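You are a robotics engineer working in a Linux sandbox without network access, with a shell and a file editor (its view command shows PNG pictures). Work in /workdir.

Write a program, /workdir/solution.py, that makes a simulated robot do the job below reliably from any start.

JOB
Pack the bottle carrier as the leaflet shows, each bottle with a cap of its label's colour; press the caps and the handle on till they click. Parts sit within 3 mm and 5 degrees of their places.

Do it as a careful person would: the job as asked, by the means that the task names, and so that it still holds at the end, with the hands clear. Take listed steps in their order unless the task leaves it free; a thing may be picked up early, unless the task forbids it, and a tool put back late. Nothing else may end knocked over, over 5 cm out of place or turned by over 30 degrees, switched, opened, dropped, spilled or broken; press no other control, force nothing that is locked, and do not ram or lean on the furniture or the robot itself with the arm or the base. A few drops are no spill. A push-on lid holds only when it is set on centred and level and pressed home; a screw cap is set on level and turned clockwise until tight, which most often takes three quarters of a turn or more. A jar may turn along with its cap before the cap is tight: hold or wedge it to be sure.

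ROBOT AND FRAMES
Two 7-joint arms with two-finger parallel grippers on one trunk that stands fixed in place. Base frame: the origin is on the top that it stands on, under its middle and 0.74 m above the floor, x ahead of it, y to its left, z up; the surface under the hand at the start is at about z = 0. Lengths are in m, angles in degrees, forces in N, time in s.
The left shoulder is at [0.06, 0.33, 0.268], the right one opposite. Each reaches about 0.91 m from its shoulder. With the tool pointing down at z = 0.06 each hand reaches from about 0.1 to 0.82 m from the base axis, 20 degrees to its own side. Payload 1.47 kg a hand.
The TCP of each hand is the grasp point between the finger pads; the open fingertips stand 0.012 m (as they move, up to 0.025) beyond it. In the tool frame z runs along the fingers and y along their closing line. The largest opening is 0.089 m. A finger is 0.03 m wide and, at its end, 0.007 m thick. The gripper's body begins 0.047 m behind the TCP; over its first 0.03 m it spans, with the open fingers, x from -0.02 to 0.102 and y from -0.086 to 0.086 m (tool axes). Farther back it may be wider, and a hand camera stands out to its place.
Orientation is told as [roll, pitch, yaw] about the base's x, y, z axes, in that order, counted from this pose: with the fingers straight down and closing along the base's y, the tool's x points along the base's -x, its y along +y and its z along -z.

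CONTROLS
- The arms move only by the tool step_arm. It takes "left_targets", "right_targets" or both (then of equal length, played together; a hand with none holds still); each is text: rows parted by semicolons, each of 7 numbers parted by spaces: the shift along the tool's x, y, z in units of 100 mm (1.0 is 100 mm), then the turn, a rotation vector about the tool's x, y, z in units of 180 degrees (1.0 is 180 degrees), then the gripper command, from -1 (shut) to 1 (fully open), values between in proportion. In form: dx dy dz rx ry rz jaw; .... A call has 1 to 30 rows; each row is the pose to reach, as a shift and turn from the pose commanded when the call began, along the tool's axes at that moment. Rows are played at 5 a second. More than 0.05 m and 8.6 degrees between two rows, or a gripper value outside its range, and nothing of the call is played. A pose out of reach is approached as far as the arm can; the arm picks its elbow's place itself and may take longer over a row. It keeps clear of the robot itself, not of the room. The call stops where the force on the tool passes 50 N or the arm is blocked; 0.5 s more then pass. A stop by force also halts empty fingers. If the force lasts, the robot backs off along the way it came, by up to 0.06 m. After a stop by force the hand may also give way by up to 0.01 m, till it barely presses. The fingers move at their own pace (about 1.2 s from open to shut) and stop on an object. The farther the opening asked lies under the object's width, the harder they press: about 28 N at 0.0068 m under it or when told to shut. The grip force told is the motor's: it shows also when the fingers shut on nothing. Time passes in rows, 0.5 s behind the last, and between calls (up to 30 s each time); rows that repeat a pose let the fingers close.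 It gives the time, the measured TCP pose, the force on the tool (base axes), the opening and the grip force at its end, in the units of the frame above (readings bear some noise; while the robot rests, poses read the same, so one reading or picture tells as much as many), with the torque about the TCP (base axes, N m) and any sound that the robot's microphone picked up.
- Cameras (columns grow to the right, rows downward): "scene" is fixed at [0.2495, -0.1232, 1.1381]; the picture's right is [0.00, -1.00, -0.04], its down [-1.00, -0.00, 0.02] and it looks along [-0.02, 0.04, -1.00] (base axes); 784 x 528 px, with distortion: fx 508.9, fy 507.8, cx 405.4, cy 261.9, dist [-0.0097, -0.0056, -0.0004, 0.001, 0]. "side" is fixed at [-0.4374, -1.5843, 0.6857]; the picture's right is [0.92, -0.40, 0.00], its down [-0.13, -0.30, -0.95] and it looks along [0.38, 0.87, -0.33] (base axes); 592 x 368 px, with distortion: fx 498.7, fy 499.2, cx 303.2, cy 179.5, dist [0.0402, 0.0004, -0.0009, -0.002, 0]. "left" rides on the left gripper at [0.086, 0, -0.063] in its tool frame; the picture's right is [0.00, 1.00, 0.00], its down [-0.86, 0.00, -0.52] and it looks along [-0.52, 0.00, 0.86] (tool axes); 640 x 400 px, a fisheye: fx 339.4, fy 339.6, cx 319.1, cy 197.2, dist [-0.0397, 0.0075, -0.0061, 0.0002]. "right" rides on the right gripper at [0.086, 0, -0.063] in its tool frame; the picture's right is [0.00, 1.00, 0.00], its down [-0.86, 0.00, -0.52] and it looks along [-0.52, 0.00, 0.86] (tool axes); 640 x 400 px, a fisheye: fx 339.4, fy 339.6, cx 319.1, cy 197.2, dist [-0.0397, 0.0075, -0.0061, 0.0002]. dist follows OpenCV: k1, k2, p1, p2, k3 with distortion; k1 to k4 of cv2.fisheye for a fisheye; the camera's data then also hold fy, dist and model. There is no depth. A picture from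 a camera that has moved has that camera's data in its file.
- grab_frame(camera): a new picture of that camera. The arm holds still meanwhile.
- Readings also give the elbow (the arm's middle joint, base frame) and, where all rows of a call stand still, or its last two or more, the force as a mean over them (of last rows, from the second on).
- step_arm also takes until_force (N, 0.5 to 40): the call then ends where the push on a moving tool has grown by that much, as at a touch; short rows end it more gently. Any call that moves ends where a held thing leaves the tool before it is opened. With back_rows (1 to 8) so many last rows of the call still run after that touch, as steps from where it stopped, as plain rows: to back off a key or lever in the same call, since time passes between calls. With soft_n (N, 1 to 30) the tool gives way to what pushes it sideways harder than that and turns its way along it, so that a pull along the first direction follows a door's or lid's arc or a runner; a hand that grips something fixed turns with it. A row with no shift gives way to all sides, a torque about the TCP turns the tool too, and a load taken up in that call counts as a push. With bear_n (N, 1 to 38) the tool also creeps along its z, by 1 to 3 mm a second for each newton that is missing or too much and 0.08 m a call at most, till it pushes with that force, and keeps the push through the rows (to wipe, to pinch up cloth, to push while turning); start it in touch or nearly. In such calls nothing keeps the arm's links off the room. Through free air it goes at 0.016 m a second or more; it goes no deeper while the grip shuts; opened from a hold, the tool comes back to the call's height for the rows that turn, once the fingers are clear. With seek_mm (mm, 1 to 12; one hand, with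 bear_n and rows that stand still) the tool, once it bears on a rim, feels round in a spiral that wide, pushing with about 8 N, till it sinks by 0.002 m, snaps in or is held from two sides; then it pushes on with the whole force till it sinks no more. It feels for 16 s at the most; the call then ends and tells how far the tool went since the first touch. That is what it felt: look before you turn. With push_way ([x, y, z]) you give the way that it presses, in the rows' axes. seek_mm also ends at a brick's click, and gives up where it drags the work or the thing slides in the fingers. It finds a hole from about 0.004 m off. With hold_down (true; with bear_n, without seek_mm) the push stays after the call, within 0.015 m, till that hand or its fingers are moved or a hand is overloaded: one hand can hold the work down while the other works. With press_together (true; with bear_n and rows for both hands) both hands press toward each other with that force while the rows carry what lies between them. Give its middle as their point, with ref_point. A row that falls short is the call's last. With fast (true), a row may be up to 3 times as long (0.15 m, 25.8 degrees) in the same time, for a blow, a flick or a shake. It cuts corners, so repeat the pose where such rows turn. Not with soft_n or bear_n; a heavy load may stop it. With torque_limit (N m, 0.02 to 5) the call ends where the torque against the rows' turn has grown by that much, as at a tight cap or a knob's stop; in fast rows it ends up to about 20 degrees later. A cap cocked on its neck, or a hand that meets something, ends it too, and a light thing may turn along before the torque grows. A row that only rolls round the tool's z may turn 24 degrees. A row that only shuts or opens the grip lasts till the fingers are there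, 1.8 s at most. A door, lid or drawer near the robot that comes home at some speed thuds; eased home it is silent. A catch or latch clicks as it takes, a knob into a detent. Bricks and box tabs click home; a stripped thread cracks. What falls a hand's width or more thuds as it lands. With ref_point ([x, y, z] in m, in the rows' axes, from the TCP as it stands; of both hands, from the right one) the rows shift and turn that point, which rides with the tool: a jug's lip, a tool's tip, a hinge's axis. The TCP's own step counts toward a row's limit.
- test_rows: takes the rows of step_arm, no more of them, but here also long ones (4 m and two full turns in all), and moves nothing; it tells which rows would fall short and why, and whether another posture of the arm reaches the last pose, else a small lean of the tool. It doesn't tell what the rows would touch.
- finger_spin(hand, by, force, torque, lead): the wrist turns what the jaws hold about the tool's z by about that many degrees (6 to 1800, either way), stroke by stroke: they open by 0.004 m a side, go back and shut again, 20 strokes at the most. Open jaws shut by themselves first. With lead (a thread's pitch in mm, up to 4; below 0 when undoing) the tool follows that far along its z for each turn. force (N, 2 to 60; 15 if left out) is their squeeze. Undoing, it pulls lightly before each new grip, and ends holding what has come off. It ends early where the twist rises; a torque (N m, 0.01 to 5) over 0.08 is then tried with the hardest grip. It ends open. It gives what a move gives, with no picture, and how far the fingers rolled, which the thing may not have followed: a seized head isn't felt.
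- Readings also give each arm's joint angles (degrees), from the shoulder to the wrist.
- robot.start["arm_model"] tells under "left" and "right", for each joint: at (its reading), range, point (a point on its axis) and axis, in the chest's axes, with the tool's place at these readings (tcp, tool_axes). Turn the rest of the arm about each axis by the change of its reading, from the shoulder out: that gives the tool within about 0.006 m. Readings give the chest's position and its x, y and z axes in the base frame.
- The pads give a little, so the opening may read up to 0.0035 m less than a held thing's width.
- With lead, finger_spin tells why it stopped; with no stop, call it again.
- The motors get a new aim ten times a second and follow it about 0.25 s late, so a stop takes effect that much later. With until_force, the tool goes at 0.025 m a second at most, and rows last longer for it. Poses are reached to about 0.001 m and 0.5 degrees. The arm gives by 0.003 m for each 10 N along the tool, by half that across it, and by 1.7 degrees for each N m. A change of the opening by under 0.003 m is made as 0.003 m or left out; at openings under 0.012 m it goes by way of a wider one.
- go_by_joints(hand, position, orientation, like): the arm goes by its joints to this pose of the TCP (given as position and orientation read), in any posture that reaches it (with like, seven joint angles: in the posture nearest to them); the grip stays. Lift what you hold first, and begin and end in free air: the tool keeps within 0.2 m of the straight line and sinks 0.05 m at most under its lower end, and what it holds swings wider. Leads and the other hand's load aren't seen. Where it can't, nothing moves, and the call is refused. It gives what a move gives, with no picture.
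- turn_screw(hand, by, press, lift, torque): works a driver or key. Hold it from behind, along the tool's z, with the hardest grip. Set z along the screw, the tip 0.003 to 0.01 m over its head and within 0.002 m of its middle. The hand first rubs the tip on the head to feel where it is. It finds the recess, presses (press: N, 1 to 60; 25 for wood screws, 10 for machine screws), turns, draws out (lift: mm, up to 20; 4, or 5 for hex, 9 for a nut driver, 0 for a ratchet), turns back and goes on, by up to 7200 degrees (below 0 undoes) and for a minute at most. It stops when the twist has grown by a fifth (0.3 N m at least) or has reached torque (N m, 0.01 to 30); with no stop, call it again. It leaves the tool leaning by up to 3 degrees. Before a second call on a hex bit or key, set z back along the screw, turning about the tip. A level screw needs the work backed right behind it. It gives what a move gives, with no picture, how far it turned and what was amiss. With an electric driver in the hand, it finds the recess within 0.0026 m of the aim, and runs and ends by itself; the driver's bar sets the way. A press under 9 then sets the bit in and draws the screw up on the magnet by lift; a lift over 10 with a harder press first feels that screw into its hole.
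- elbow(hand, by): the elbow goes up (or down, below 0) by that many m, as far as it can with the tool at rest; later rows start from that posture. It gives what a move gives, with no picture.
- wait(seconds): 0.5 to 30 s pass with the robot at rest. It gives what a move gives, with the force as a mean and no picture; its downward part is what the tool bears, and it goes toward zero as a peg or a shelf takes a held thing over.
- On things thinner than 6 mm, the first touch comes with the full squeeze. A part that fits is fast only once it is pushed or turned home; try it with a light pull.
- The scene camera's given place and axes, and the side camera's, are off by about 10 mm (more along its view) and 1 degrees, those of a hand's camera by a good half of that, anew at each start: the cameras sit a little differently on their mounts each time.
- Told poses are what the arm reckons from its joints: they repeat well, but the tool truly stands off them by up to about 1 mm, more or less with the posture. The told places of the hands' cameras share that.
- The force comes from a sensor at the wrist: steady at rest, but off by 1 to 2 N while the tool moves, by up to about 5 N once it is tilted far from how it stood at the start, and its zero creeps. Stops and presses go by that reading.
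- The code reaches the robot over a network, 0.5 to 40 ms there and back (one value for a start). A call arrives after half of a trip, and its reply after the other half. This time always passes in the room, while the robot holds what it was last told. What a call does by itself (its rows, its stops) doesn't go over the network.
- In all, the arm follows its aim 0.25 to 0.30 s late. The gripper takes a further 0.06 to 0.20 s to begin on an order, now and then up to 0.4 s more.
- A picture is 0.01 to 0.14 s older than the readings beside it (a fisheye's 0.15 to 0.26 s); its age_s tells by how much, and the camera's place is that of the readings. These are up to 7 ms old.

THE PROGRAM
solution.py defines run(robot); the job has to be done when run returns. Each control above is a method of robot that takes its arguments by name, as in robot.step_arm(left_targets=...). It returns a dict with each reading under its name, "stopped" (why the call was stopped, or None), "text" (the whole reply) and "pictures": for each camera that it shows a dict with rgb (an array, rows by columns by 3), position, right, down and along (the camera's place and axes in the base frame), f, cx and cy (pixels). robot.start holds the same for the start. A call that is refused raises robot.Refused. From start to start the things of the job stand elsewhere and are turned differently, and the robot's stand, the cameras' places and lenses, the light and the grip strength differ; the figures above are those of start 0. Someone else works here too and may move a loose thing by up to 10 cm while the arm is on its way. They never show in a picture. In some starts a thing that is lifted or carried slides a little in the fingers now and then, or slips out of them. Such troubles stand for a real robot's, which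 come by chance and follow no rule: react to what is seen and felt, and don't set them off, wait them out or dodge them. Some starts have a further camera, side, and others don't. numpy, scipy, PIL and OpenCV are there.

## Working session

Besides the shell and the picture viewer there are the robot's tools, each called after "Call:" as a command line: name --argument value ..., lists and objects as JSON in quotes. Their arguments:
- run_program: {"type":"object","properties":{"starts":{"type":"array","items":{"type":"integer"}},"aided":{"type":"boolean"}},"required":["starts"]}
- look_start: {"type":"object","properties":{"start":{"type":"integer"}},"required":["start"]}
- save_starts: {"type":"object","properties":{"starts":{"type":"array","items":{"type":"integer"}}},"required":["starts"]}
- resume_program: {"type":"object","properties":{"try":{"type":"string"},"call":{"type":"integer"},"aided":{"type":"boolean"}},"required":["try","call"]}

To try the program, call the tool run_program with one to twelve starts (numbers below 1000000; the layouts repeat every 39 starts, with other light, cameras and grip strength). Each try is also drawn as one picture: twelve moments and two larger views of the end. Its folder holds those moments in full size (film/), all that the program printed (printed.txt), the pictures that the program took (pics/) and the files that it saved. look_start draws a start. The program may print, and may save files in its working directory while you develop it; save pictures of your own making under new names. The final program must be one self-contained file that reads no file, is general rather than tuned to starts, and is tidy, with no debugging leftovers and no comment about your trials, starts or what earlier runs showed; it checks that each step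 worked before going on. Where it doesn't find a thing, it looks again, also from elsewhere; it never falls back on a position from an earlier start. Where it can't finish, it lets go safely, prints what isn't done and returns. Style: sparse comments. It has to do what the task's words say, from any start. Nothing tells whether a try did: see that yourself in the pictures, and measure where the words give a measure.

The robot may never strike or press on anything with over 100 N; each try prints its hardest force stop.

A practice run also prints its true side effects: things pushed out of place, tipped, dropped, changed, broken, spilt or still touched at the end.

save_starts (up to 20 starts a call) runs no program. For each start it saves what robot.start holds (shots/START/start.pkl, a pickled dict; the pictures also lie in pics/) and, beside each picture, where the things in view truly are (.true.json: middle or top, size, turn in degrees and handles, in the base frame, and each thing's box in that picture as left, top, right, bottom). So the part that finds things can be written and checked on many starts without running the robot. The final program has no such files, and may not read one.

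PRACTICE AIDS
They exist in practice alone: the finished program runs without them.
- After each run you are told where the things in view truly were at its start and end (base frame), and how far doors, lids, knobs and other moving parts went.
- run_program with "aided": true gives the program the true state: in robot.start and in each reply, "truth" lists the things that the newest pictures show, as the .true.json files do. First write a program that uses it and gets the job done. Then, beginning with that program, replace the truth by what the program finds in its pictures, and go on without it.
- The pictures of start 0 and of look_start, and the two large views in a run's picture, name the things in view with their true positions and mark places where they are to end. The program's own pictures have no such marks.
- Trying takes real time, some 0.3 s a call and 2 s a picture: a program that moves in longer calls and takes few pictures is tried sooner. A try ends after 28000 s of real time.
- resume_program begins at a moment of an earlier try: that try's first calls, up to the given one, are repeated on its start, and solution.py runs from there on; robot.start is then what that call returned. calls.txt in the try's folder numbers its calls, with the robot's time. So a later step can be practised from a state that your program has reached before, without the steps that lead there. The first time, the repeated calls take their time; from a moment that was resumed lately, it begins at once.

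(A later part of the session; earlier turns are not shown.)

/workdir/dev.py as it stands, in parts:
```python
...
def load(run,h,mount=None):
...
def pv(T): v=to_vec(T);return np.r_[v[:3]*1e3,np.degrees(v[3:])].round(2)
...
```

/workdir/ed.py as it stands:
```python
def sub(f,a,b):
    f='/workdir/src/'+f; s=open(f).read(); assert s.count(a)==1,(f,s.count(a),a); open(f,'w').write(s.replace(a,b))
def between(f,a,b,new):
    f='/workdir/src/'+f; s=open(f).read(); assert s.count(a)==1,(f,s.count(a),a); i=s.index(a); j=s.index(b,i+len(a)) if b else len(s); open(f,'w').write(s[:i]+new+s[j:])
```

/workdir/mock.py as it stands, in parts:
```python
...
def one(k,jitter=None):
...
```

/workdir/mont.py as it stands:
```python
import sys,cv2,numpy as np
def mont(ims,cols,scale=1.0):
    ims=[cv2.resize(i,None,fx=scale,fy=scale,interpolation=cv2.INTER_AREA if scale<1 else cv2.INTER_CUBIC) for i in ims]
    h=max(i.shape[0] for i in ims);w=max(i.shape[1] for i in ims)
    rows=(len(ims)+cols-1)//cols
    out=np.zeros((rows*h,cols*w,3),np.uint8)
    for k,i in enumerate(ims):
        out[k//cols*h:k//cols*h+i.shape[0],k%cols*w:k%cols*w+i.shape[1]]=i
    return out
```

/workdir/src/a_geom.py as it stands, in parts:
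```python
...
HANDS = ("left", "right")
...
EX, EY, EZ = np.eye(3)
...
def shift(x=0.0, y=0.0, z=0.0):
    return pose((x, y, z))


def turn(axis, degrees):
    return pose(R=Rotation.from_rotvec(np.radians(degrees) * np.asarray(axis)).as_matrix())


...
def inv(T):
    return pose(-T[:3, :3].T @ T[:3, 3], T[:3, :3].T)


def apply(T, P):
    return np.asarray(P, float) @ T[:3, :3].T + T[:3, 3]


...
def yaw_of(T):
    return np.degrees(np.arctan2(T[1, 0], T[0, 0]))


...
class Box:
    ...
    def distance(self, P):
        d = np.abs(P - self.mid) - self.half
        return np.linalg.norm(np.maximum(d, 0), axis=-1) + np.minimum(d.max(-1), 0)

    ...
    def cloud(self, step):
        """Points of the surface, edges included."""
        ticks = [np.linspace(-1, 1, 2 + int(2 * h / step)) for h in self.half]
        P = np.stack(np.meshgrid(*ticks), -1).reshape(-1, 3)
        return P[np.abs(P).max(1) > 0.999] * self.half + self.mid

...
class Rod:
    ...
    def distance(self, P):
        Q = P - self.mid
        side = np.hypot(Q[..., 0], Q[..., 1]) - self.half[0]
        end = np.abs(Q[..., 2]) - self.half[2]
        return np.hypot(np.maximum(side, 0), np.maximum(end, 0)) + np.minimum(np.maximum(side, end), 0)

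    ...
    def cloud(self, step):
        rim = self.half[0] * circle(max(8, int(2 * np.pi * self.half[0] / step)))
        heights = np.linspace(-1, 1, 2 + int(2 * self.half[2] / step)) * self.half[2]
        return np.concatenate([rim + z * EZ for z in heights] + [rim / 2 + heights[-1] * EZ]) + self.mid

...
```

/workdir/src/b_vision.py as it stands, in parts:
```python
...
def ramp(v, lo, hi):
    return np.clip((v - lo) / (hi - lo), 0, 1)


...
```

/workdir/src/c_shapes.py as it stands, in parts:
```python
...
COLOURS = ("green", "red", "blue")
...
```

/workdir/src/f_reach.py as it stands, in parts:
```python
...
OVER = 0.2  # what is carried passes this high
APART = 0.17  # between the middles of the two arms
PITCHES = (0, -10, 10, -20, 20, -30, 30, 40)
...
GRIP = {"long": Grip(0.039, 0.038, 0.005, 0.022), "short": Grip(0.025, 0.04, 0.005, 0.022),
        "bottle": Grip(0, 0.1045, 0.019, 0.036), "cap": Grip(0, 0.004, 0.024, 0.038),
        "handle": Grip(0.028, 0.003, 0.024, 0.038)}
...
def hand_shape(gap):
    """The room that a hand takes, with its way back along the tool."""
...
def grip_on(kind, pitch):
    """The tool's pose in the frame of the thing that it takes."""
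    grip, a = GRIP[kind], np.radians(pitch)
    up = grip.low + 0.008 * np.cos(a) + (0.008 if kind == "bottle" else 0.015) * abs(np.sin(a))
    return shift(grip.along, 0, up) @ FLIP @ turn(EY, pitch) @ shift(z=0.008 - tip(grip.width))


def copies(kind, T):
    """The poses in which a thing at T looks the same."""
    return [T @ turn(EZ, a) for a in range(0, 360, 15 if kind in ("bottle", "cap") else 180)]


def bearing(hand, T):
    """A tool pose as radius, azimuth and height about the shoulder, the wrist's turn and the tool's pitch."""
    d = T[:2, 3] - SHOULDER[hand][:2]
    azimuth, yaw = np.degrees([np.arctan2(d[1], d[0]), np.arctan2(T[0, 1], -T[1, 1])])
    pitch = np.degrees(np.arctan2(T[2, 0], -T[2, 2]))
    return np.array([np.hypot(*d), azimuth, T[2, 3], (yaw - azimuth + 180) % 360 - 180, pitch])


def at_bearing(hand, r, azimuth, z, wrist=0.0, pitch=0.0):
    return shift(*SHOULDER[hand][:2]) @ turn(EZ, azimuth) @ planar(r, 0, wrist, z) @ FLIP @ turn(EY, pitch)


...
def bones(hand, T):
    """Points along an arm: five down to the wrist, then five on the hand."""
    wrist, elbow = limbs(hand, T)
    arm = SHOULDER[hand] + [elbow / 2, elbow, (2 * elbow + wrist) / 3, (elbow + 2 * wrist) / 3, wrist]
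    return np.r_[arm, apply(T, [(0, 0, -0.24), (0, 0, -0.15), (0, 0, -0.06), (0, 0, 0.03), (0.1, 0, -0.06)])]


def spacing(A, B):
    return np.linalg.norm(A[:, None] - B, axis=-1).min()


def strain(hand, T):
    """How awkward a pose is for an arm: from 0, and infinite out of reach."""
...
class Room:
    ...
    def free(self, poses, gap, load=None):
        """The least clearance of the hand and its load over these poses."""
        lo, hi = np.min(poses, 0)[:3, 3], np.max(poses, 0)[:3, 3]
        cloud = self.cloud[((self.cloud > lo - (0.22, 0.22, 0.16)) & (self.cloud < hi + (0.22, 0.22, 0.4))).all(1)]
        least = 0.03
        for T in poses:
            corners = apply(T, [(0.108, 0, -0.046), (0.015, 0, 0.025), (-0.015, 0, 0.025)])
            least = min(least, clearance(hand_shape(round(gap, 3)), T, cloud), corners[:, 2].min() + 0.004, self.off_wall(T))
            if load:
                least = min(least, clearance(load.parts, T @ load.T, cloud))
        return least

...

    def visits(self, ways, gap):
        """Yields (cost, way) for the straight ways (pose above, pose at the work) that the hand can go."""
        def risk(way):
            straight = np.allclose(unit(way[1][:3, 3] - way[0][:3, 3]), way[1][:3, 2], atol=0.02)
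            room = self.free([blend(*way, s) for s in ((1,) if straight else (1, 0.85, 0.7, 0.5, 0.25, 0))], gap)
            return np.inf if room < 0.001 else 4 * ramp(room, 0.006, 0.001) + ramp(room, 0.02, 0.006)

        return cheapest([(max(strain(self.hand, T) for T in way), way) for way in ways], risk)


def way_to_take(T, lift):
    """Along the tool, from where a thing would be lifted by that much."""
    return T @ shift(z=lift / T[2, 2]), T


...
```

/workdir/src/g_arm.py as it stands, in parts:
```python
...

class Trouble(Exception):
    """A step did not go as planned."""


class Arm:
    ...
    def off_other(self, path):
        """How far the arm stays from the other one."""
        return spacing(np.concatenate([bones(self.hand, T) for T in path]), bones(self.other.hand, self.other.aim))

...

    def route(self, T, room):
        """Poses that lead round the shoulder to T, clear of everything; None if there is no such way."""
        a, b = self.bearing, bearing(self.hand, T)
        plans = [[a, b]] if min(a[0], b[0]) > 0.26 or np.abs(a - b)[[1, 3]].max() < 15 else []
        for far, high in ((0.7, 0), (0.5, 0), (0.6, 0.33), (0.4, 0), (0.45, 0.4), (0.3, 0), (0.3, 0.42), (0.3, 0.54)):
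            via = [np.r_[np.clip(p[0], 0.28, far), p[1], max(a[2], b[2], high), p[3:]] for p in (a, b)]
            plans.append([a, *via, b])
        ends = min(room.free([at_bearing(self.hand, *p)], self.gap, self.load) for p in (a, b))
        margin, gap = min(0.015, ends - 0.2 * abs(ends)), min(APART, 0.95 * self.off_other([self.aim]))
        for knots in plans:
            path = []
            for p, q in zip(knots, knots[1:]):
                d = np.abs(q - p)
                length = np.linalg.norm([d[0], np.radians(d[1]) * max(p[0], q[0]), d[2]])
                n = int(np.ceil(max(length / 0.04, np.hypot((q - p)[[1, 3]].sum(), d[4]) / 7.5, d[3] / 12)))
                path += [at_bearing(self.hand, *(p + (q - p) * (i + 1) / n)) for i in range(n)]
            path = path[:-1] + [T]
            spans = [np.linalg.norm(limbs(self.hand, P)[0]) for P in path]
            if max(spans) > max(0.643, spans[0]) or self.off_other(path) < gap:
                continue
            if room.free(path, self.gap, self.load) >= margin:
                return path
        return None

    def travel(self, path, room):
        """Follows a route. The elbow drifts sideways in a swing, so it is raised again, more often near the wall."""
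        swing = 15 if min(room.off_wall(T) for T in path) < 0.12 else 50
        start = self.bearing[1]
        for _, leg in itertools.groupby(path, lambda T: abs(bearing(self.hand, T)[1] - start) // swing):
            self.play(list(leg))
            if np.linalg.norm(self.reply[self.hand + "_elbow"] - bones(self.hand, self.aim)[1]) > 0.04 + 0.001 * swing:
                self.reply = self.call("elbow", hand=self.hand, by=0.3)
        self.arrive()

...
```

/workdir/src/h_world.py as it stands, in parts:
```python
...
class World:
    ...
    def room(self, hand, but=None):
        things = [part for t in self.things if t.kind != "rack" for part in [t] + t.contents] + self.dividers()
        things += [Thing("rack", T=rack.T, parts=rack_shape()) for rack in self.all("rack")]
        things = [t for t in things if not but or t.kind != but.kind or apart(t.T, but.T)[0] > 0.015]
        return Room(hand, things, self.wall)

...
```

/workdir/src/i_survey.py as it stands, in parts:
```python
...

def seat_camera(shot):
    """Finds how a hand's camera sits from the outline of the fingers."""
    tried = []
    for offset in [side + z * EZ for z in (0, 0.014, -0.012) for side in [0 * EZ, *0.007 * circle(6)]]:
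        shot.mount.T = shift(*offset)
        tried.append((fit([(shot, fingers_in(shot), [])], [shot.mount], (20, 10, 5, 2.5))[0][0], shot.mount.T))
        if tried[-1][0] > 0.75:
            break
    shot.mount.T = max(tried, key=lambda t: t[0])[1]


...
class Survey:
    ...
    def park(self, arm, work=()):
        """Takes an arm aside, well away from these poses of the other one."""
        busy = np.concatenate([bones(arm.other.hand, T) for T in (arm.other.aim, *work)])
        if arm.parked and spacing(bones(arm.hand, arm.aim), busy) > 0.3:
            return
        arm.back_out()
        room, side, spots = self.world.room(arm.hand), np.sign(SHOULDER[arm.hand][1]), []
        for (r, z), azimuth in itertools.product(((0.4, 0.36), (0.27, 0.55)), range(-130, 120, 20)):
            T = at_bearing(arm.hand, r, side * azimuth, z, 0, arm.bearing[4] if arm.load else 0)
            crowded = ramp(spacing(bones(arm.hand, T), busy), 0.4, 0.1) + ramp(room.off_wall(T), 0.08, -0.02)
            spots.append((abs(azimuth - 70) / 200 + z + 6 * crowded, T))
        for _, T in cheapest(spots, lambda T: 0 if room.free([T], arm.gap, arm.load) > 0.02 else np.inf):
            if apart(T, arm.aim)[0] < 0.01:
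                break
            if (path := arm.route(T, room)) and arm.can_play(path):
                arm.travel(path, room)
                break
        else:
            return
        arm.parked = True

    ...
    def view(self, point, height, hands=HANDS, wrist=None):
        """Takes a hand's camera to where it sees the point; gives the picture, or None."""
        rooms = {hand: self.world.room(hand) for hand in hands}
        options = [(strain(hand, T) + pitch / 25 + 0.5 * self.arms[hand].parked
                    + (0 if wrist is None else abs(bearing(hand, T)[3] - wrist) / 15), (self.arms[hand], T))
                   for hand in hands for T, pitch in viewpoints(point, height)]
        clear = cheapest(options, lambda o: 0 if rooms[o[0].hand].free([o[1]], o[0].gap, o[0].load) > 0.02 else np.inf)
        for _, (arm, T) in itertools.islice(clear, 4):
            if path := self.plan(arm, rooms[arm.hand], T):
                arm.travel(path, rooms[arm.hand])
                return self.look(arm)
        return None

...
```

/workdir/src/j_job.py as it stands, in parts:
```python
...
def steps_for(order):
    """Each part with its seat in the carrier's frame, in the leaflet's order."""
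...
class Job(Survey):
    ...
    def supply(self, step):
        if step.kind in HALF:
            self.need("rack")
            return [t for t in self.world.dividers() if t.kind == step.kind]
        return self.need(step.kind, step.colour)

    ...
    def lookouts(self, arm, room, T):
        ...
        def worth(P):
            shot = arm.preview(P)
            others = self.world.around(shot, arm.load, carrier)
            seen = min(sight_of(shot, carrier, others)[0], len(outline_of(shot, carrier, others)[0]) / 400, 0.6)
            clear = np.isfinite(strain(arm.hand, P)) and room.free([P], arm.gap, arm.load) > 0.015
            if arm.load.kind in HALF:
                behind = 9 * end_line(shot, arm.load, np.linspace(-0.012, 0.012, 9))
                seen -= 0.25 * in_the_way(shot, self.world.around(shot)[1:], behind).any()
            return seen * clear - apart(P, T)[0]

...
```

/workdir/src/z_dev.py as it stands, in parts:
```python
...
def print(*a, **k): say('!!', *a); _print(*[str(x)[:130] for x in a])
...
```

```bash
cd /workdir && cat mock.py t33.py t34.py dev.py sh.py
```

```text
from dev import *
import dev, types
LAY=pickle.load(open('/workdir/lay.pkl','rb'))
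class Refused(Exception): pass
def mock_job(k, verbose=False, jitter=None):
    st=pickle.load(open(f'/workdir/shots/{k}/start.pkl','rb'))
    rb=types.SimpleNamespace(start=st,Refused=Refused)
    j=Job(rb); w=j.world; j.order=COLOURS; j.stats=dict(rows=0,parks=0,wall=9,apart=9)
    for kind,c,T in LAY[k]:
        if jitter is not None and kind=='carrier': T=shift(*jitter)@T
        if kind=='short': continue
        if kind=='long':
            sh=[U for q,_,U in LAY[k] if q=='short'][0]; T=planar(*T[:2,3],yaw_of(T))
            if apply(inv(T),sh[:3,3])[1]>0: T=T@turn(EZ,180)
            kind,T='rack',T@shift(y=-0.04)
        t=w.model(kind,c).at(T); t.merit=1; w.things.append(t)
        if kind=='leaflet':
            wall=T@inv(LEAN)@shift(y=0.22); ahead=-apply(inv(wall),list(SHOULDER.values()))[:,1].max(); w.wall=wall@shift(y=max(0,0.16-ahead))
    for a in j.arms.values(): a.shot=Shot(st['pictures'][a.hand],a.mount,a.hand,a.pose,a.gap); a.job=j; a.reply=dict(a.reply)
    return j
def play(self,path,**o):
    self.parked=False; j=self.job; j.stats['rows']+=len(path)+3; b=self.bearing[3]
    for T in path:
        n=bearing(self.hand,T)[3]; b=n+360*round((b-n)/360)
    j.stats['apart']=min(j.stats['apart'],self.off_other(path)); j.stats['wall']=min(j.stats['wall'],min(Room.off_wall(types.SimpleNamespace(hand=self.hand,wall=j.world.wall),T) for T in path))
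    T=self.aim=path[-1]; r=self.reply; h=self.hand
    r[h+'_position']=T[:3,3]; r[h+'_orientation']=Rotation.from_matrix(T[:3,:3]@DOWN).as_euler('xyz',degrees=True)
    r[h+'_joint angles']=[0]*6+[b*self.wrist_sense]; r[h+'_elbow']=bones(h,T)[1]; r[h+'_finger_gap']=self.opening or (GRIP[self.want].width if getattr(self,'want',None) else 0)
    return False
Arm.play=play
Arm.call=lambda self,c,**k: dict(self.reply,text='')
def look(self): self.job.checked+=self.job.world.things; return self.preview(self.aim)
Arm.look=look
Survey.look=lambda self,arm: arm.look()
Survey.look_from_above=lambda self: None
World.follow=lambda *a: True
dev.measure=lambda shot,thing,*a: thing.T
dev.sight_end=lambda *a: None
dev.seat_camera=lambda s: None
dev.fit=lambda *a: None
Job.check_load=lambda *a: None
Job.slot_in=lambda self,arm,seat: arm.line(shift(z=LET_GO[arm.load.kind])@seat@inv(arm.load.T))
Job.push_in=lambda self,arm,seat,n: arm.line(seat@inv(arm.load.T))
_take=Job.take
def take(self,step):
    for a in self.arms.values(): a.want=step.kind
    r=_take(self,step); self.log.append(f"{r.hand[0]}{bearing(r.hand,r.aim)[4]:.0f}"); return r
Job.take=take
_lg=Job.let_go
def let_go(self,arm):
    _lg(self,arm)
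    for a in self.arms.values(): a.want=None
Job.let_go=let_go
def one(k,jitter=None):
    j=mock_job(k,jitter=jitter); j.log=[]; t0=time.time(); msg='ok'
    try:
        j.prepare()
        for step in steps_for(COLOURS):
            msg=str(step); j.pack(step,0)
        for a in j.arms.values(): j.park(a)
        msg='ok'
    except Trouble as t: msg='FAIL '+msg+': '+str(t)
    return j,f"{k:2d} {msg} rows {j.stats['rows']} wall {j.stats['wall']:.3f} apart {j.stats['apart']:.2f} {time.time()-t0:.0f}s "+' '.join(j.log)
def two(k): return one(k)[1]
if __name__=='__main__':
    from multiprocessing import Pool
    ks=[int(a) for a in sys.argv[1:]] or range(39)
    for r in Pool(2).imap(two,ks): print(r,flush=True)
from mock import *
import dev
k=int(sys.argv[1])
j,m=one(k); print(m)
w=j.world
for a in j.arms.values(): print(a.hand,a.bearing,a.parked)
step=steps_for(COLOURS)[len(w.packed)]
seat=w.one('carrier').T@step.T
for h in HANDS:
    room=w.room(h)
    for p in PITCHES:
        G=grip_on(step.kind,p); out=f'{h} {p:3d} put'
        low=shift(z=LET_GO.get(step.kind,0))@seat
        for F in copies(step.kind,low)[::1 if step.kind in HALF or step.kind=='handle' else 6]:
            way=way_to_put(F@G,OVER-low[2,3]); out+=f" [{strain(h,way[0]):.1f} {strain(h,way[1]):.1f} {room.free([way[1]],0.013)*1e3:.0f} w{room.off_wall(way[1])*1e3:.0f}]"
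        t=j.supply(step)[0]; out+=' take'
        for F in copies(step.kind,t.T)[::1 if step.kind in HALF or step.kind=='handle' else 6]:
            way=way_to_take(F@G,OVER-t.T[2,3]); out+=f" [{strain(h,way[0]):.1f} {strain(h,way[1]):.1f} {w.room(h,t).free([way[1]],0.022)*1e3:.0f} w{room.off_wall(way[1])*1e3:.0f}]"
        print(out)
from mock import *
k=int(sys.argv[1])
_plan=Survey.plan
LOG=[]
def plan(self,arm,room,T,beyond=()):
    r=_plan(self,arm,room,T,beyond)
    LOG.append(f"{arm.hand} {'ok' if r else 'NO'} from {arm.bearing} to {bearing(arm.hand,T)} other {arm.other.bearing[:3]} free {room.free([arm.aim],arm.gap,arm.load):.3f} {room.free([T],arm.gap,arm.load):.3f} wall {room.off_wall(T):.3f} apart {arm.off_other([T,*beyond]):.2f} span {np.linalg.norm(limbs(arm.hand,T)[0]):.3f}")
    return r
Survey.plan=plan
j,m=one(k); print(m); print('\n'.join(LOG[-int(sys.argv[2]):]))
import glob,pickle,sys,time
exec(''.join(open(f).read() for f in sorted(glob.glob('/workdir/src/[a-y]_*.py'))))
from mont import mont
def load(run,h,mount=None):
    L=pickle.load(open(glob.glob(f'/workdir/runs/{run}*/log.pkl')[0],'rb'));out=[];last=None;cmd=None
    mount=mount or Guess(np.eye(4),(0.006,)*3+(0.6,)*3)
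    for n,k,r in L:
        if n=='grab_frame':
            if h in r['pictures']:
                s=Shot(r['pictures'][h],mount,h if h in HANDS else None,read_pose(last,h) if h in HANDS else None,last.get(h+'_finger_gap',0));s.rgb=r['pictures'][h]['rgb'].astype(np.float32);s.read=last;s.cmd=cmd;out.append(s)
        else:
            last=r
            if 'cmd' in r: cmd=pose(*r['cmd'])
    return out
def bgr(s,sc=1,gamma=0.75):
    im=(255*(s.rgb[...,::-1]/255)**gamma).astype(np.uint8)
    return cv2.resize(im,None,fx=sc,fy=sc,interpolation=cv2.INTER_CUBIC) if sc!=1 else im.copy()
def dots(im,uv,sc,col):
    for u in uv:
        if np.all(abs(u)<5000): cv2.circle(im,tuple(np.round(((u+0.5)*sc-0.5)*16).astype(int)),12,col,-1,cv2.LINE_AA,4)
np.set_printoptions(suppress=True,precision=2,linewidth=200)
def rect(s,O,A,B,ar,br,res=0.00025,step=0.01,gamma=0.7):
    a=np.arange(ar[0],ar[1],res);b=np.arange(br[1],br[0],-res)
    P=np.array(O)+a[None,:,None]*np.array(A)+b[:,None,None]*np.array(B)
    uv=s.project(P).astype(np.float32)
    im=cv2.remap(bgr(s,1,gamma),uv[...,0],uv[...,1],cv2.INTER_CUBIC)
    if not step: return im
    ov=im.copy()
    for v in np.arange(np.ceil(ar[0]/step),ar[1]/step)*step:
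        x=int(round((v-ar[0])/res));cv2.line(ov,(x,0),(x,im.shape[0]),(255,255,0),1);cv2.putText(im,'%d'%round(v*1e3),(x+1,10),0,0.35,(0,255,255))
    for v in np.arange(np.ceil(br[0]/step),br[1]/step)*step:
        y=int(round((br[1]-v)/res));cv2.line(ov,(0,y),(im.shape[1],y),(255,255,0),1);cv2.putText(im,'%d'%round(v*1e3),(0,y-1),0,0.35,(0,255,255))
    return cv2.addWeighted(im,0.75,ov,0.25,0)

import json
def start_shot(k,cam):
    st=pickle.load(open(f'/workdir/shots/{k}/start.pkl','rb'));hand=cam if cam in HANDS else None
    s=Shot(st['pictures'][cam],Guess(np.eye(4),(0.004,)*3+(0.5,)*3 if hand else (0.01,0.01,0.015,1,1,1)),hand,read_pose(st,cam) if hand else None,st.get(cam+'_finger_gap',0))
    s.rgb=st['pictures'][cam]['rgb'].astype(np.float32);s.st=st
    s.truth={}
    for c in st['pictures']:
        for t in json.load(open(f'/workdir/shots/{k}/pics/000_{c}.true.json'))['things']: s.truth[(t['name'],*t['centre'])]=t
    s.truth=list(s.truth.values())
    return s
def classes(s):
    col=dict(table=(70,70,70),red=(0,0,255),blue=(255,80,0),green=(0,255,0),wood=(0,170,230),paper=(255,255,255))
    return np.clip(sum(s.looks[k][...,None]*np.array(c) for k,c in col.items()),0,255).astype(np.uint8)
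def overlay(s,views,sc=1.5,reach=2.5,im=None):
    im=bgr(s,sc) if im is None else im
    for sh,th,ot in views:
        if sh is not s: continue
        X,out,e,tr=edges_of(s,th,ot,reach)
        dots(im,s.pixel(X),sc,(0,0,255));dots(im,e[tr>0.5],sc,(255,255,0))
    return im
def pv(T): v=to_vec(T);return np.r_[v[:3]*1e3,np.degrees(v[3:])].round(2)
def sd(g): v=np.sqrt(np.diag(g.cover));return np.r_[v[:3]*1e3,np.degrees(v[3:])].round(2)

def saved(run,n):
    d=pickle.load(open(rundir(run)+f'/s{n:03d}.pkl','rb'))
    rgb=cv2.imdecode(d['png'],1)[...,::-1]
    s=Shot({**d['pic'],'rgb':rgb},Guess(d['mount'],(0.001,)*3+(0.1,)*3),d['hand'],d['tool'],d['gap']);s.rgb=rgb.astype(np.float32)
    w=World();w.slots=d['slots'];w.due=d['due'];w.things=[w.model(k,c).at(T) for k,c,T in d['things']];w.packed+=[Thing(k,c,T) for k,c,T in d["packed"]]
    load=d['load'] and Thing(*d['load'],hand=d['hand'])
    return s,w,load
def show(run,ns,name='v/a.png',sc=1.0,cols=2,draw=True):
    ims=[]
    for n in ns:
        s,w,load=saved(run,n);al=w.around(s,load);im=bgr(s,sc)
        if draw:
            for t in al:
                try: X=outline_of(s,t,al)[0];dots(im,s.pixel(X),sc,(255,255,0) if not t.hand else (255,0,255))
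                except Exception as e: pass
        cv2.putText(im,str(n),(5,20),0,0.7,(255,255,255),2);ims.append(im)
    while len(ims)%cols: ims.append(0*ims[0])
    cv2.imwrite(name,np.vstack([np.hstack(ims[i:i+cols]) for i in range(0,len(ims),cols)]))
def rundir(run):
    a=str(run).split('.'); return glob.glob(f'/workdir/runs/{int(a[0]):03d}_'+(f'start{a[1]}' if len(a)>1 else '*'))[0]
from dev import *
a=sys.argv; ns=[int(x) for x in a[2:] if x.isdigit()]
show(a[1],ns,sc=2 if len(ns)==1 else 1.5 if len(ns)<=2 else 1,cols=1 if len(ns)<=2 else 2,draw='raw' not in a)
```

```bash
cd /workdir && cat > e.py <<'EOF'
from ed import *
sub('f_reach.py', "corners[:, 2].min() + 0.004, self.off_wall(T))", "corners[:, 2].min() + 0.004)")
sub('f_reach.py', '''    def visits(self, ways, gap):''', '''    def strain(self, T):
        off_wall = self.off_wall(T)
        return strain(self.hand, T) + 4 * ramp(off_wall, 0.04, -0.035) if off_wall > -0.035 else np.inf

    def visits(self, ways, gap):''')
sub('f_reach.py', "max(strain(self.hand, T) for T in way)", "max(self.strain(T) for T in way)")
sub('g_arm.py', '''        ends = min(room.free([at_bearing(self.hand, *p)], self.gap, self.load) for p in (a, b))
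        margin, gap = min(0.015, ends - 0.2 * abs(ends)), min(APART, 0.95 * self.off_other([self.aim]))
''', '''        ends = room.free([self.aim, T], self.gap, self.load)
        margin, gap = min(0.015, ends - 0.2 * abs(ends)), min(APART, 0.95 * self.off_other([self.aim]))
        off_wall = min(0.04, room.off_wall(self.aim), room.off_wall(T)) - 0.01
''')
sub('g_arm.py', '''            if max(spans) > max(0.643, spans[0]) or self.off_other(path) < gap:''', '''            if max(spans) > max(0.643, spans[0]) or self.off_other(path) < gap or min(map(room.off_wall, path)) < off_wall:''')
sub('g_arm.py', "min(room.off_wall(T) for T in path) < 0.12", "min(map(room.off_wall, path)) < 0.12")
sub('i_survey.py', '''        for (r, z), azimuth in itertools.product(((0.4, 0.36), (0.27, 0.55)), range(-130, 120, 20)):
            T = at_bearing(arm.hand, r, side * azimuth, z, 0, arm.bearing[4] if arm.load else 0)
            crowded = ramp(spacing(bones(arm.hand, T), busy), 0.4, 0.1) + ramp(room.off_wall(T), 0.08, -0.02)
            spots.append((abs(azimuth - 70) / 200 + z + 6 * crowded, T))
''', '''        for (r, z, pitch), azimuth in itertools.product(RESTS, range(-130, 120, 20)):
            T = at_bearing(arm.hand, r, side * azimuth, z, 0, arm.bearing[4] if arm.load else pitch)
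            space, off_wall = spacing(bones(arm.hand, T), busy), room.off_wall(T)
            if space > APART + 0.02 and off_wall > 0:
                spots.append((abs(azimuth - 70) / 200 + z + 6 * (ramp(space, 0.4, 0.1) + ramp(off_wall, 0.08, -0.02)), T))
''')
sub('i_survey.py', '''def seat_camera(shot):''', '''RESTS = ((0.4, 0.36, 0), (0.3, 0.57, 0), (0.2, 0.6, -25))  # radius, height and pitch of an idle hand


def seat_camera(shot):''')
sub('i_survey.py', "options = [(strain(hand, T) + pitch / 25", "options = [(rooms[hand].strain(T) + pitch / 25")
sub('j_job.py', "np.isfinite(strain(arm.hand, P))", "np.isfinite(room.strain(P))")
EOF
python e.py && ./build.sh | tail -1 && sed -i 's/{room.off_wall(way\[1\])\*1e3:.0f}/{room.off_wall(way[1])*1e3:.0f}/' t33.py && OMP_NUM_THREADS=1 python mock.py 10 33 17 37 && python - <<'EOF'
from dev import *
LAY=pickle.load(open('lay.pkl','rb'))
for kind,c,T in LAY[37]: print(kind,c,pv(T))
EOF
```

```text
1832 solution.py
10 FAIL long divider: no hand can take the long divider rows 302 wall 0.021 apart 0.22 1s 
33 FAIL long divider: the fingertips cannot get there rows 425 wall -0.028 apart 0.20 2s l30
17 ok rows 2280 wall 0.019 apart 0.17 28s r30 r0 r0 r0 r-20 r0 r10 r0 r0 r0 r10 r0 r0 r0 r0 r0
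37 FAIL green cap: no hand can take the green cap rows 1740 wall 0.043 apart 0.22 22s r30 r0 r0 l0 l-20 l0 l0 l-10 l-20 l0
carrier None [271.  83.   0.   0.   0.   8.]
long None [ 380.  -73.    8.   -0.   -0. -106.]
short None [ 303.  -50.    8.   -0.   -0. -106.]
short None [ 342.  -61.    8.   -0.   -0. -106.]
bottle green [345. 283.   0.   0.   0.  54.]
bottle green [173. 371.   0.   0.   0. -88.]
bottle red [289. 206.   0.   0.   0. -26.]
bottle red [250. 283.   0.   0.   0. -82.]
bottle blue [110. 436.   0.   0.   0.  21.]
bottle blue [107. 212.   0.   0.   0.  55.]
cap green [224. -49.   0.   0.   0.  14.]
cap green [117.  29.   0.   0.   0.  59.]
cap red [ 260. -242.    0.    0.    0.  -73.]
cap red [ 389. -192.    0.    0.    0.  118.]
cap blue [559. -96.   0.   0.   0.   4.]
cap blue [ 409.   81.    0.   -0.   -0. -160.]
leaflet None [457.2  255.32   0.    46.24 -47.52 -82.3 ]
handle None [352.32 421.11  -0.    -0.     0.    94.96]
```

```bash
cd /workdir && export OMP_NUM_THREADS=1; python t34.py 10 4; python t34.py 33 5; python t33.py 37 | cut -c1-230
```

```text
10 FAIL long divider: no hand can take the long divider rows 302 wall 0.021 apart 0.22 1s 
right ok from [   0.58   25.44    0.3  -105.44    0.  ] to [  0.58  27.89   0.23 -27.89   0.  ] other [  0.2 -90.    0.6] free 0.030 0.030 wall 0.439 apart 0.32 span 0.548
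right ok from [  0.58  27.89   0.23 -27.89   0.  ] to [ 0.6  29.91  0.3  50.09  0.  ] other [  0.2 -90.    0.6] free 0.030 0.030 wall 0.334 apart 0.32 span 0.591
right ok from [ 0.6  29.91  0.3  50.09  0.  ] to [  0.58  28.01   0.23 111.99   0.  ] other [  0.2 -90.    0.6] free 0.030 0.030 wall 0.400 apart 0.32 span 0.547
left NO from [  0.2 -90.    0.6   0.  -25. ] to [  0.65 -14.6    0.26 -10.4   30.  ] other [  0.4  -10.     0.36] free 0.030 0.030 wall 0.033 apart 0.59 span 0.490
33 FAIL long divider: the fingertips cannot get there rows 425 wall -0.028 apart 0.20 2s l30
left NO from [   0.32   -1.83    0.26 -141.17   30.  ] to [  0.35   3.45   0.24 -48.45 -15.  ] other [  0.4  -70.     0.36] free 0.030 0.030 wall 0.040 apart 0.64 span 0.392
left NO from [   0.32   -1.83    0.26 -141.17   30.  ] to [  0.35   2.67   0.24 117.33  30.  ] other [  0.4  -70.     0.36] free 0.030 0.030 wall 0.085 apart 0.62 span 0.412
left NO from [   0.32   -1.83    0.26 -141.17   30.  ] to [ 0.35  2.67  0.24 87.33 30.  ] other [  0.4  -70.     0.36] free 0.030 0.030 wall 0.038 apart 0.61 span 0.355
left NO from [   0.32   -1.83    0.26 -141.17   30.  ] to [  0.35   3.62   0.24 -63.62 -15.  ] other [  0.4  -70.     0.36] free 0.030 0.030 wall 0.032 apart 0.64 span 0.381
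left NO from [   0.32   -1.83    0.26 -141.17   30.  ] to [  0.35   2.67   0.24 102.33  30.  ] other [  0.4  -70.     0.36] free 0.030 0.030 wall 0.064 apart 0.62 span 0.385
37 FAIL green cap: no hand can take the green cap rows 1740 wall 0.043 apart 0.22 23s r30 r0 r0 l0 l-20 l0 l0 l-10 l-20 l0
left [  0.33 -40.13   0.24  -4.87   0.  ] False
right [  0.4  -70.     0.36   0.     0.  ] True
left   0 put [0.7 0.7 -3 w294] [0.0 0.0 -3 w277] [0.1 0.1 -3 w195] [2.5 2.5 -3 w294] take [2.0 2.0 -4 w422] [1.3 1.3 0 w422] [0.1 0.1 -6 w422] [0.1 0.1 0 w412]
left -10 put [0.7 0.7 -3 w291] [0.0 0.0 -3 w276] [0.1 0.1 -3 w184] [2.5 2.5 -4 w294] take [1.4 2.0 -8 w416] [0.7 1.2 -9 w441] [0.0 0.1 -13 w431] [0.1 0.1 2 w399]
left  10 put [0.8 0.8 -3 w250] [0.0 0.0 -4 w280] [0.1 0.1 -3 w210] [2.6 2.6 -3 w286] take [2.5 2.0 -13 w431] [1.8 1.3 2 w399] [0.1 0.1 -10 w416] [0.1 0.1 -9 w424]
left -20 put [0.7 0.7 -3 w289] [0.0 0.0 -3 w274] [0.1 0.1 -3 w176] [2.5 2.5 -6 w293] take [0.7 2.1 -20 w413] [0.5 1.2 -19 w457] [0.0 0.1 -19 w444] [0.1 0.1 -4 w374]
left  20 put [0.8 0.8 -3 w208] [0.0 0.0 -6 w283] [0.1 0.1 -3 w227] [2.6 2.6 -3 w274] take [2.9 2.1 -19 w444] [2.3 1.3 -4 w374] [0.1 0.2 -20 w413] [0.2 0.1 -19 w439]
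left -30 put [0.6 0.6 -7 w286] [0.0 0.0 -3 w264] [0.1 0.1 -7 w169] [2.5 2.5 -8 w293] take [0.5 2.4 -26 w409] [0.7 1.4 -25 w470] [0.1 0.1 -24 w457] [0.0 0.1 -4 w345]
left  30 put [0.8 0.8 -7 w169] [0.0 0.0 -8 w286] [0.1 0.1 -3 w245] [2.6 2.6 -3 w264] take [3.3 2.1 -24 w457] [2.7 1.4 -4 w345] [0.1 0.5 -26 w409] [0.4 0.3 -25 w456]
left  40 put [0.9 0.9 -12 w133] [0.0 0.0 -7 w289] [0.1 0.1 -3 w266] [2.6 2.6 -3 w256] take [3.7 2.1 -26 w469] [3.2 1.4 -6 w309] [0.2 0.7 -26 w402] [0.8 0.4 -21 w474]
right   0 put [1.3 1.3 -3 w275] [2.0 2.0 -3 w275] [0.1 0.1 -3 w195] [0.1 0.1 -3 w275] take [0.0 0.0 -4 w409] [0.2 0.2 0 w409] [4.2 4.2 -6 w409] [0.4 0.4 0 w409]
right -10 put [1.2 1.2 -3 w291] [2.0 2.0 -3 w275] [0.1 0.1 -3 w184] [0.1 0.1 -4 w277] take [0.0 0.0 -8 w394] [0.1 0.2 -9 w432] [3.9 4.2 -13 w422] [0.4 0.4 2 w389]
right  10 put [1.3 1.3 -3 w236] [2.0 2.0 -4 w277] [0.1 0.1 -3 w210] [0.1 0.1 -3 w275] take [0.0 0.0 -13 w422] [0.2 0.2 2 w389] [4.4 4.2 -10 w394] [0.5 0.4 -9 w424]
right -20 put [1.2 1.2 -3 w289] [2.0 2.0 -3 w274] [0.1 0.1 -3 w176] [0.1 0.1 -6 w281] take [0.0 0.0 -20 w377] [0.1 0.2 -19 w452] [3.5 4.1 -19 w432] [0.3 0.4 -4 w370]
right  20 put [1.3 1.3 -3 w195] [2.0 2.0 -6 w281] [0.1 0.1 -3 w227] [0.1 0.1 -3 w277] take [0.0 0.0 -19 w432] [0.2 0.2 -4 w370] [4.6 4.2 -20 w377] [0.6 0.4 -19 w439]
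right -30 put [1.2 1.2 -7 w286] [1.9 1.9 -3 w273] [0.1 0.1 -7 w153] [0.1 0.1 -8 w287] take [0.0 0.0 -26 w359] [0.2 0.2 -25 w473] [3.0 4.1 -24 w440] [0.3 0.4 -4 w352]
right  30 put [1.3 1.3 -7 w153] [2.1 2.1 -8 w286] [0.1 0.1 -3 w245] [0.1 0.1 -3 w273] take [0.1 0.0 -24 w440] [0.3 0.2 -4 w352] [4.8 4.2 -26 w359] [1.0 0.4 -25 w456]
right  40 put [1.4 1.4 -12 w112] [2.1 2.1 -7 w289] [0.1 0.1 -3 w266] [0.1 0.1 -3 w267] take [0.6 0.2 -26 w448] [0.3 0.2 -6 w333] [inf 4.2 -26 w341] [1.7 0.4 -21 w474]
```

```bash
cd /workdir && export OMP_NUM_THREADS=1; cat > t35.py <<'EOF'
from mock import *
k=int(sys.argv[1])
j,m=one(k); print(m)
w=j.world
step=steps_for(COLOURS)[len(w.packed)]
for t in j.supply(step):
  print(pv(t.T))
  for h in HANDS:
    room=w.room(h,t); res=[]
    for p in PITCHES:
        G=grip_on(step.kind,p)
        for F in copies(step.kind,t.T):
            way=way_to_take(F@G,OVER-t.T[2,3]); gap=GRIP[step.kind].opening
            P=apply(inv(way[1]),room.cloud); ds=[(b.distance(P).min(),i,b.distance(P).argmin()) for i,b in enumerate(hand_shape(gap))]; d,i,n=min(ds)
            res.append((round(room.free([way[1]],gap)*1e3,1),p,round(yaw_of(F)),round(max(room.strain(T) for T in way),1),i,(room.cloud[n]*1e3).round()))
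    for r in sorted(res,key=lambda r:-r[0])[:8]: print(h,r)
EOF
python t35.py 37
```

```text
37 FAIL green cap: no hand can take the green cap rows 1740 wall 0.043 apart 0.22 21s r30 r0 r0 l0 l-20 l0 l0 l-10 l-20 l0
[117.  29.   0.   0.   0.  59.]
left (np.float64(0.5), 0, -16, np.float64(0.1), 9, array([200.,  24.,  72.]))
left (np.float64(0.5), 40, -76, np.float64(1.1), 5, array([180.,  62.,  53.]))
left (np.float64(0.1), 0, 149, np.float64(1.3), 6, array([72.,  3., 80.]))
left (np.float64(0.1), 0, -31, np.float64(0.1), 6, array([72.,  3., 80.]))
left (np.float64(-0.6), -30, -61, np.float64(0.0), 5, array([ 72., -31.,  80.]))
left (np.float64(-0.6), 30, 119, np.float64(inf), 5, array([ 72., -31.,  80.]))
left (np.float64(-1.3), -10, -31, np.float64(0.1), 5, array([179.,  67., 166.]))
left (np.float64(-1.3), 10, 149, np.float64(1.8), 5, array([179.,  67., 166.]))
right (np.float64(0.5), 0, -16, np.float64(0.3), 9, array([200.,  24.,  72.]))
right (np.float64(0.1), 0, 149, np.float64(0.2), 6, array([72.,  3., 80.]))
right (np.float64(0.1), 0, -31, np.float64(0.4), 6, array([72.,  3., 80.]))
right (np.float64(-0.6), -30, -61, np.float64(2.3), 5, array([ 72., -31.,  80.]))
right (np.float64(-0.6), 30, 119, np.float64(0.1), 5, array([ 72., -31.,  80.]))
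right (np.float64(-1.3), -10, -31, np.float64(0.4), 5, array([179.,  67., 166.]))
right (np.float64(-1.3), 10, 149, np.float64(0.2), 5, array([179.,  67., 166.]))
right (np.float64(-1.4), 40, 119, np.float64(0.1), 5, array([200.,  18.,  72.]))
```

View /workdir/shots/37/pics/000_scene.png

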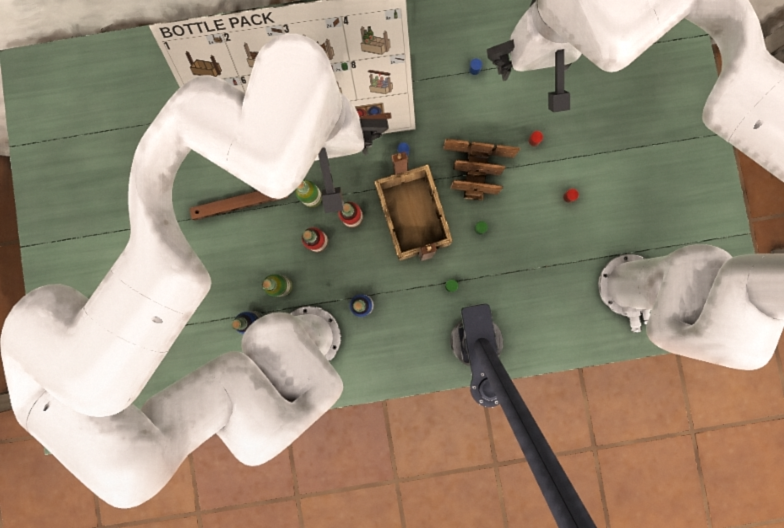

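```bash
cd /workdir && export OMP_NUM_THREADS=1; cat >> t35.py <<'EOF'
h='left'; room=w.room(h,t)
for rise in (0,0.005,0.01):
  for dx in (0,-0.005,0.005):
    res=[]
    for p in (0,-10,10):
        G=shift(dx,0,rise)@grip_on(step.kind,p)
        for a in np.arange(0,360,5):
            way=way_to_take(t.T@turn(EZ,a)@G,OVER); res.append((round(room.free([way[1]],gap)*1e3,1),p,a))
    print(rise,dx,[tuple(map(float,r)) for r in sorted(res)[::-1][:4]])
EOF
python t35.py 37 | tail -9
```

```text
0 0 [(1.5, 0.0, 280.0), (1.5, 0.0, 275.0), (1.3, 10.0, 95.0), (1.3, -10.0, 275.0)]
0 -0.005 [(3.3, -10.0, 275.0), (1.5, 0.0, 90.0), (1.0, 0.0, 85.0), (0.6, 0.0, 280.0)]
0 0.005 [(3.3, 10.0, 95.0), (1.5, 0.0, 275.0), (1.5, 0.0, 270.0), (1.0, 0.0, 265.0)]
0.005 0 [(5.5, 0.0, 285.0), (4.3, 0.0, 290.0), (3.8, 0.0, 280.0), (1.5, 10.0, 95.0)]
0.005 -0.005 [(4.3, 0.0, 290.0), (3.3, -10.0, 275.0), (2.9, 0.0, 285.0), (2.2, 0.0, 90.0)]
0.005 0.005 [(5.5, 0.0, 285.0), (5.3, 0.0, 280.0), (4.3, 0.0, 290.0), (3.8, 0.0, 275.0)]
0.01 0 [(7.4, 0.0, 285.0), (4.3, 0.0, 290.0), (3.8, 0.0, 280.0), (2.8, 10.0, 300.0)]
0.01 -0.005 [(4.3, 0.0, 290.0), (3.8, 0.0, 95.0), (3.3, -10.0, 275.0), (2.9, 0.0, 285.0)]
0.01 0.005 [(6.5, 0.0, 285.0), (5.3, 0.0, 280.0), (4.3, 0.0, 290.0), (3.8, 10.0, 295.0)]
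```

```bash
cd /workdir && export OMP_NUM_THREADS=1; sed -i 's/"cap": Grip(0, 0.004, 0.024, 0.038)/"cap": Grip(0, 0.008, 0.024, 0.038)/' src/f_reach.py; cat > t36.py <<'EOF'
from mock import *
import inspect, textwrap, dev
src=open('src/g_arm.py').read(); i=src.index('    def route('); jx=src.index('    def travel(')
code=textwrap.dedent(src[i:jx]).replace("        if max(spans)","        LOG.append(f'   {knots[1][[0,2]]} span {max(spans):.3f} other {self.off_other(path):.2f}/{gap:.2f} wall {min(map(room.off_wall,path)):.3f}/{off_wall:.3f} free {room.free(path,self.gap,self.load):.3f}/{margin:.3f}')\n        if max(spans)").replace("    plans = [[","    LOG.append(f'{self.hand} {a} -> {b}')\n    plans = [[")
LOG=dev.LOG=[]; exec(code,vars(dev)); Arm.route=dev.route
k=int(sys.argv[1]); j,m=one(k); print(m); print('\n'.join(LOG[-int(sys.argv[2]):])); print(pv(j.world.wall))
EOF
python t36.py 10 10; python t36.py 33 10
```

```text
10 FAIL long divider: no hand can take the long divider rows 302 wall 0.021 apart 0.22 4s 
   [0.4  0.36] span 0.541 other 0.32/0.17 wall 0.411/0.030 free 0.030/0.015
left [  0.2 -90.    0.6   0.  -25. ] -> [  0.65 -14.6    0.26 -10.4   30.  ]
   [0.28 0.6 ] span 0.687 other 0.23/0.17 wall 0.032/0.023 free 0.030/0.015
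   [0.28 0.6 ] span 0.668 other 0.26/0.17 wall 0.015/0.023 free 0.030/0.015
   [0.28 0.6 ] span 0.678 other 0.24/0.17 wall 0.028/0.023 free 0.030/0.015
   [0.28 0.6 ] span 0.667 other 0.27/0.17 wall 0.001/0.023 free 0.030/0.015
   [0.28 0.6 ] span 0.667 other 0.26/0.17 wall 0.007/0.023 free 0.030/0.015
   [0.28 0.6 ] span 0.667 other 0.27/0.17 wall -0.009/0.023 free 0.030/0.015
   [0.28 0.6 ] span 0.667 other 0.27/0.17 wall -0.009/0.023 free 0.030/0.015
   [0.28 0.6 ] span 0.667 other 0.27/0.17 wall -0.009/0.023 free 0.030/0.015
[567.77 458.95   0.     0.     0.    -3.53]
33 FAIL long divider: the fingertips cannot get there rows 425 wall -0.028 apart 0.20 3s l30
left [   0.32   -1.83    0.26 -141.17   30.  ] -> [  0.35   2.67   0.24 102.33  30.  ]
   [0.35 0.24] span 0.422 other 0.60/0.17 wall -0.104/0.030 free 0.030/0.015
   [0.32 0.26] span 0.422 other 0.60/0.17 wall -0.106/0.030 free 0.030/0.015
   [0.32 0.26] span 0.422 other 0.60/0.17 wall -0.106/0.030 free 0.030/0.015
   [0.32 0.33] span 0.470 other 0.60/0.17 wall -0.109/0.030 free 0.030/0.015
   [0.32 0.26] span 0.422 other 0.60/0.17 wall -0.106/0.030 free 0.030/0.015
   [0.32 0.4 ] span 0.519 other 0.60/0.17 wall -0.102/0.030 free 0.030/0.015
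   [0.3  0.26] span 0.414 other 0.59/0.17 wall -0.148/0.030 free 0.030/0.015
   [0.3  0.42] span 0.521 other 0.59/0.17 wall -0.128/0.030 free 0.030/0.015
   [0.3  0.54] span 0.618 other 0.60/0.17 wall -0.089/0.030 free 0.030/0.015
[104.56 658.67   0.    -0.     0.    53.44]
```

```bash
cd /workdir && export OMP_NUM_THREADS=1; cat > e.py <<'EOF'
from ed import *
between('g_arm.py', "        for far, high in ((0.7, 0)", "        ends = room.free", '''        for (far, high), lean in itertools.product(DETOURS, (1, 0)):
            via = [(np.clip(p[0], 0.28, far), p[1], max(min(a[2], b[2]), high), p[3], lean * p[4]) for p in (a, b)]
            plans.append([a, *np.array(via), b])
''')
sub('g_arm.py', '''class Trouble(Exception):''', '''DETOURS = ((0.7, 0.25), (0.7, 0.3), (0.5, 0.25), (0.6, 0.33), (0.4, 0.25), (0.45, 0.4), (0.3, 0.25), (0.3, 0.42),
           (0.3, 0.54))  # greatest radius and least height of a swing round the shoulder


class Trouble(Exception):''')
EOF
python e.py; python mock.py 10 33 37 17
```

```text
10 FAIL long divider: no hand can take the long divider rows 354 wall 0.015 apart 0.24 1s 
33 ok rows 2803 wall -0.024 apart 0.18 26s l10 l-10 l0 l-20 l-30 l-10 l-20 l0 l-10 l-20 l-30 l-10 l-20 l0 l-10 r30
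37 ok rows 2761 wall 0.046 apart 0.22 41s r30 l0 l0 l0 l-20 l0 l0 l-10 l-20 l0 l0 l0 l0 r0 l-20 l-0
17 ok rows 2233 wall 0.035 apart 0.21 30s r30 r0 r0 r0 r-20 r0 r-20 r0 r0 r0 r10 r0 r0 r0 r0 r0
```

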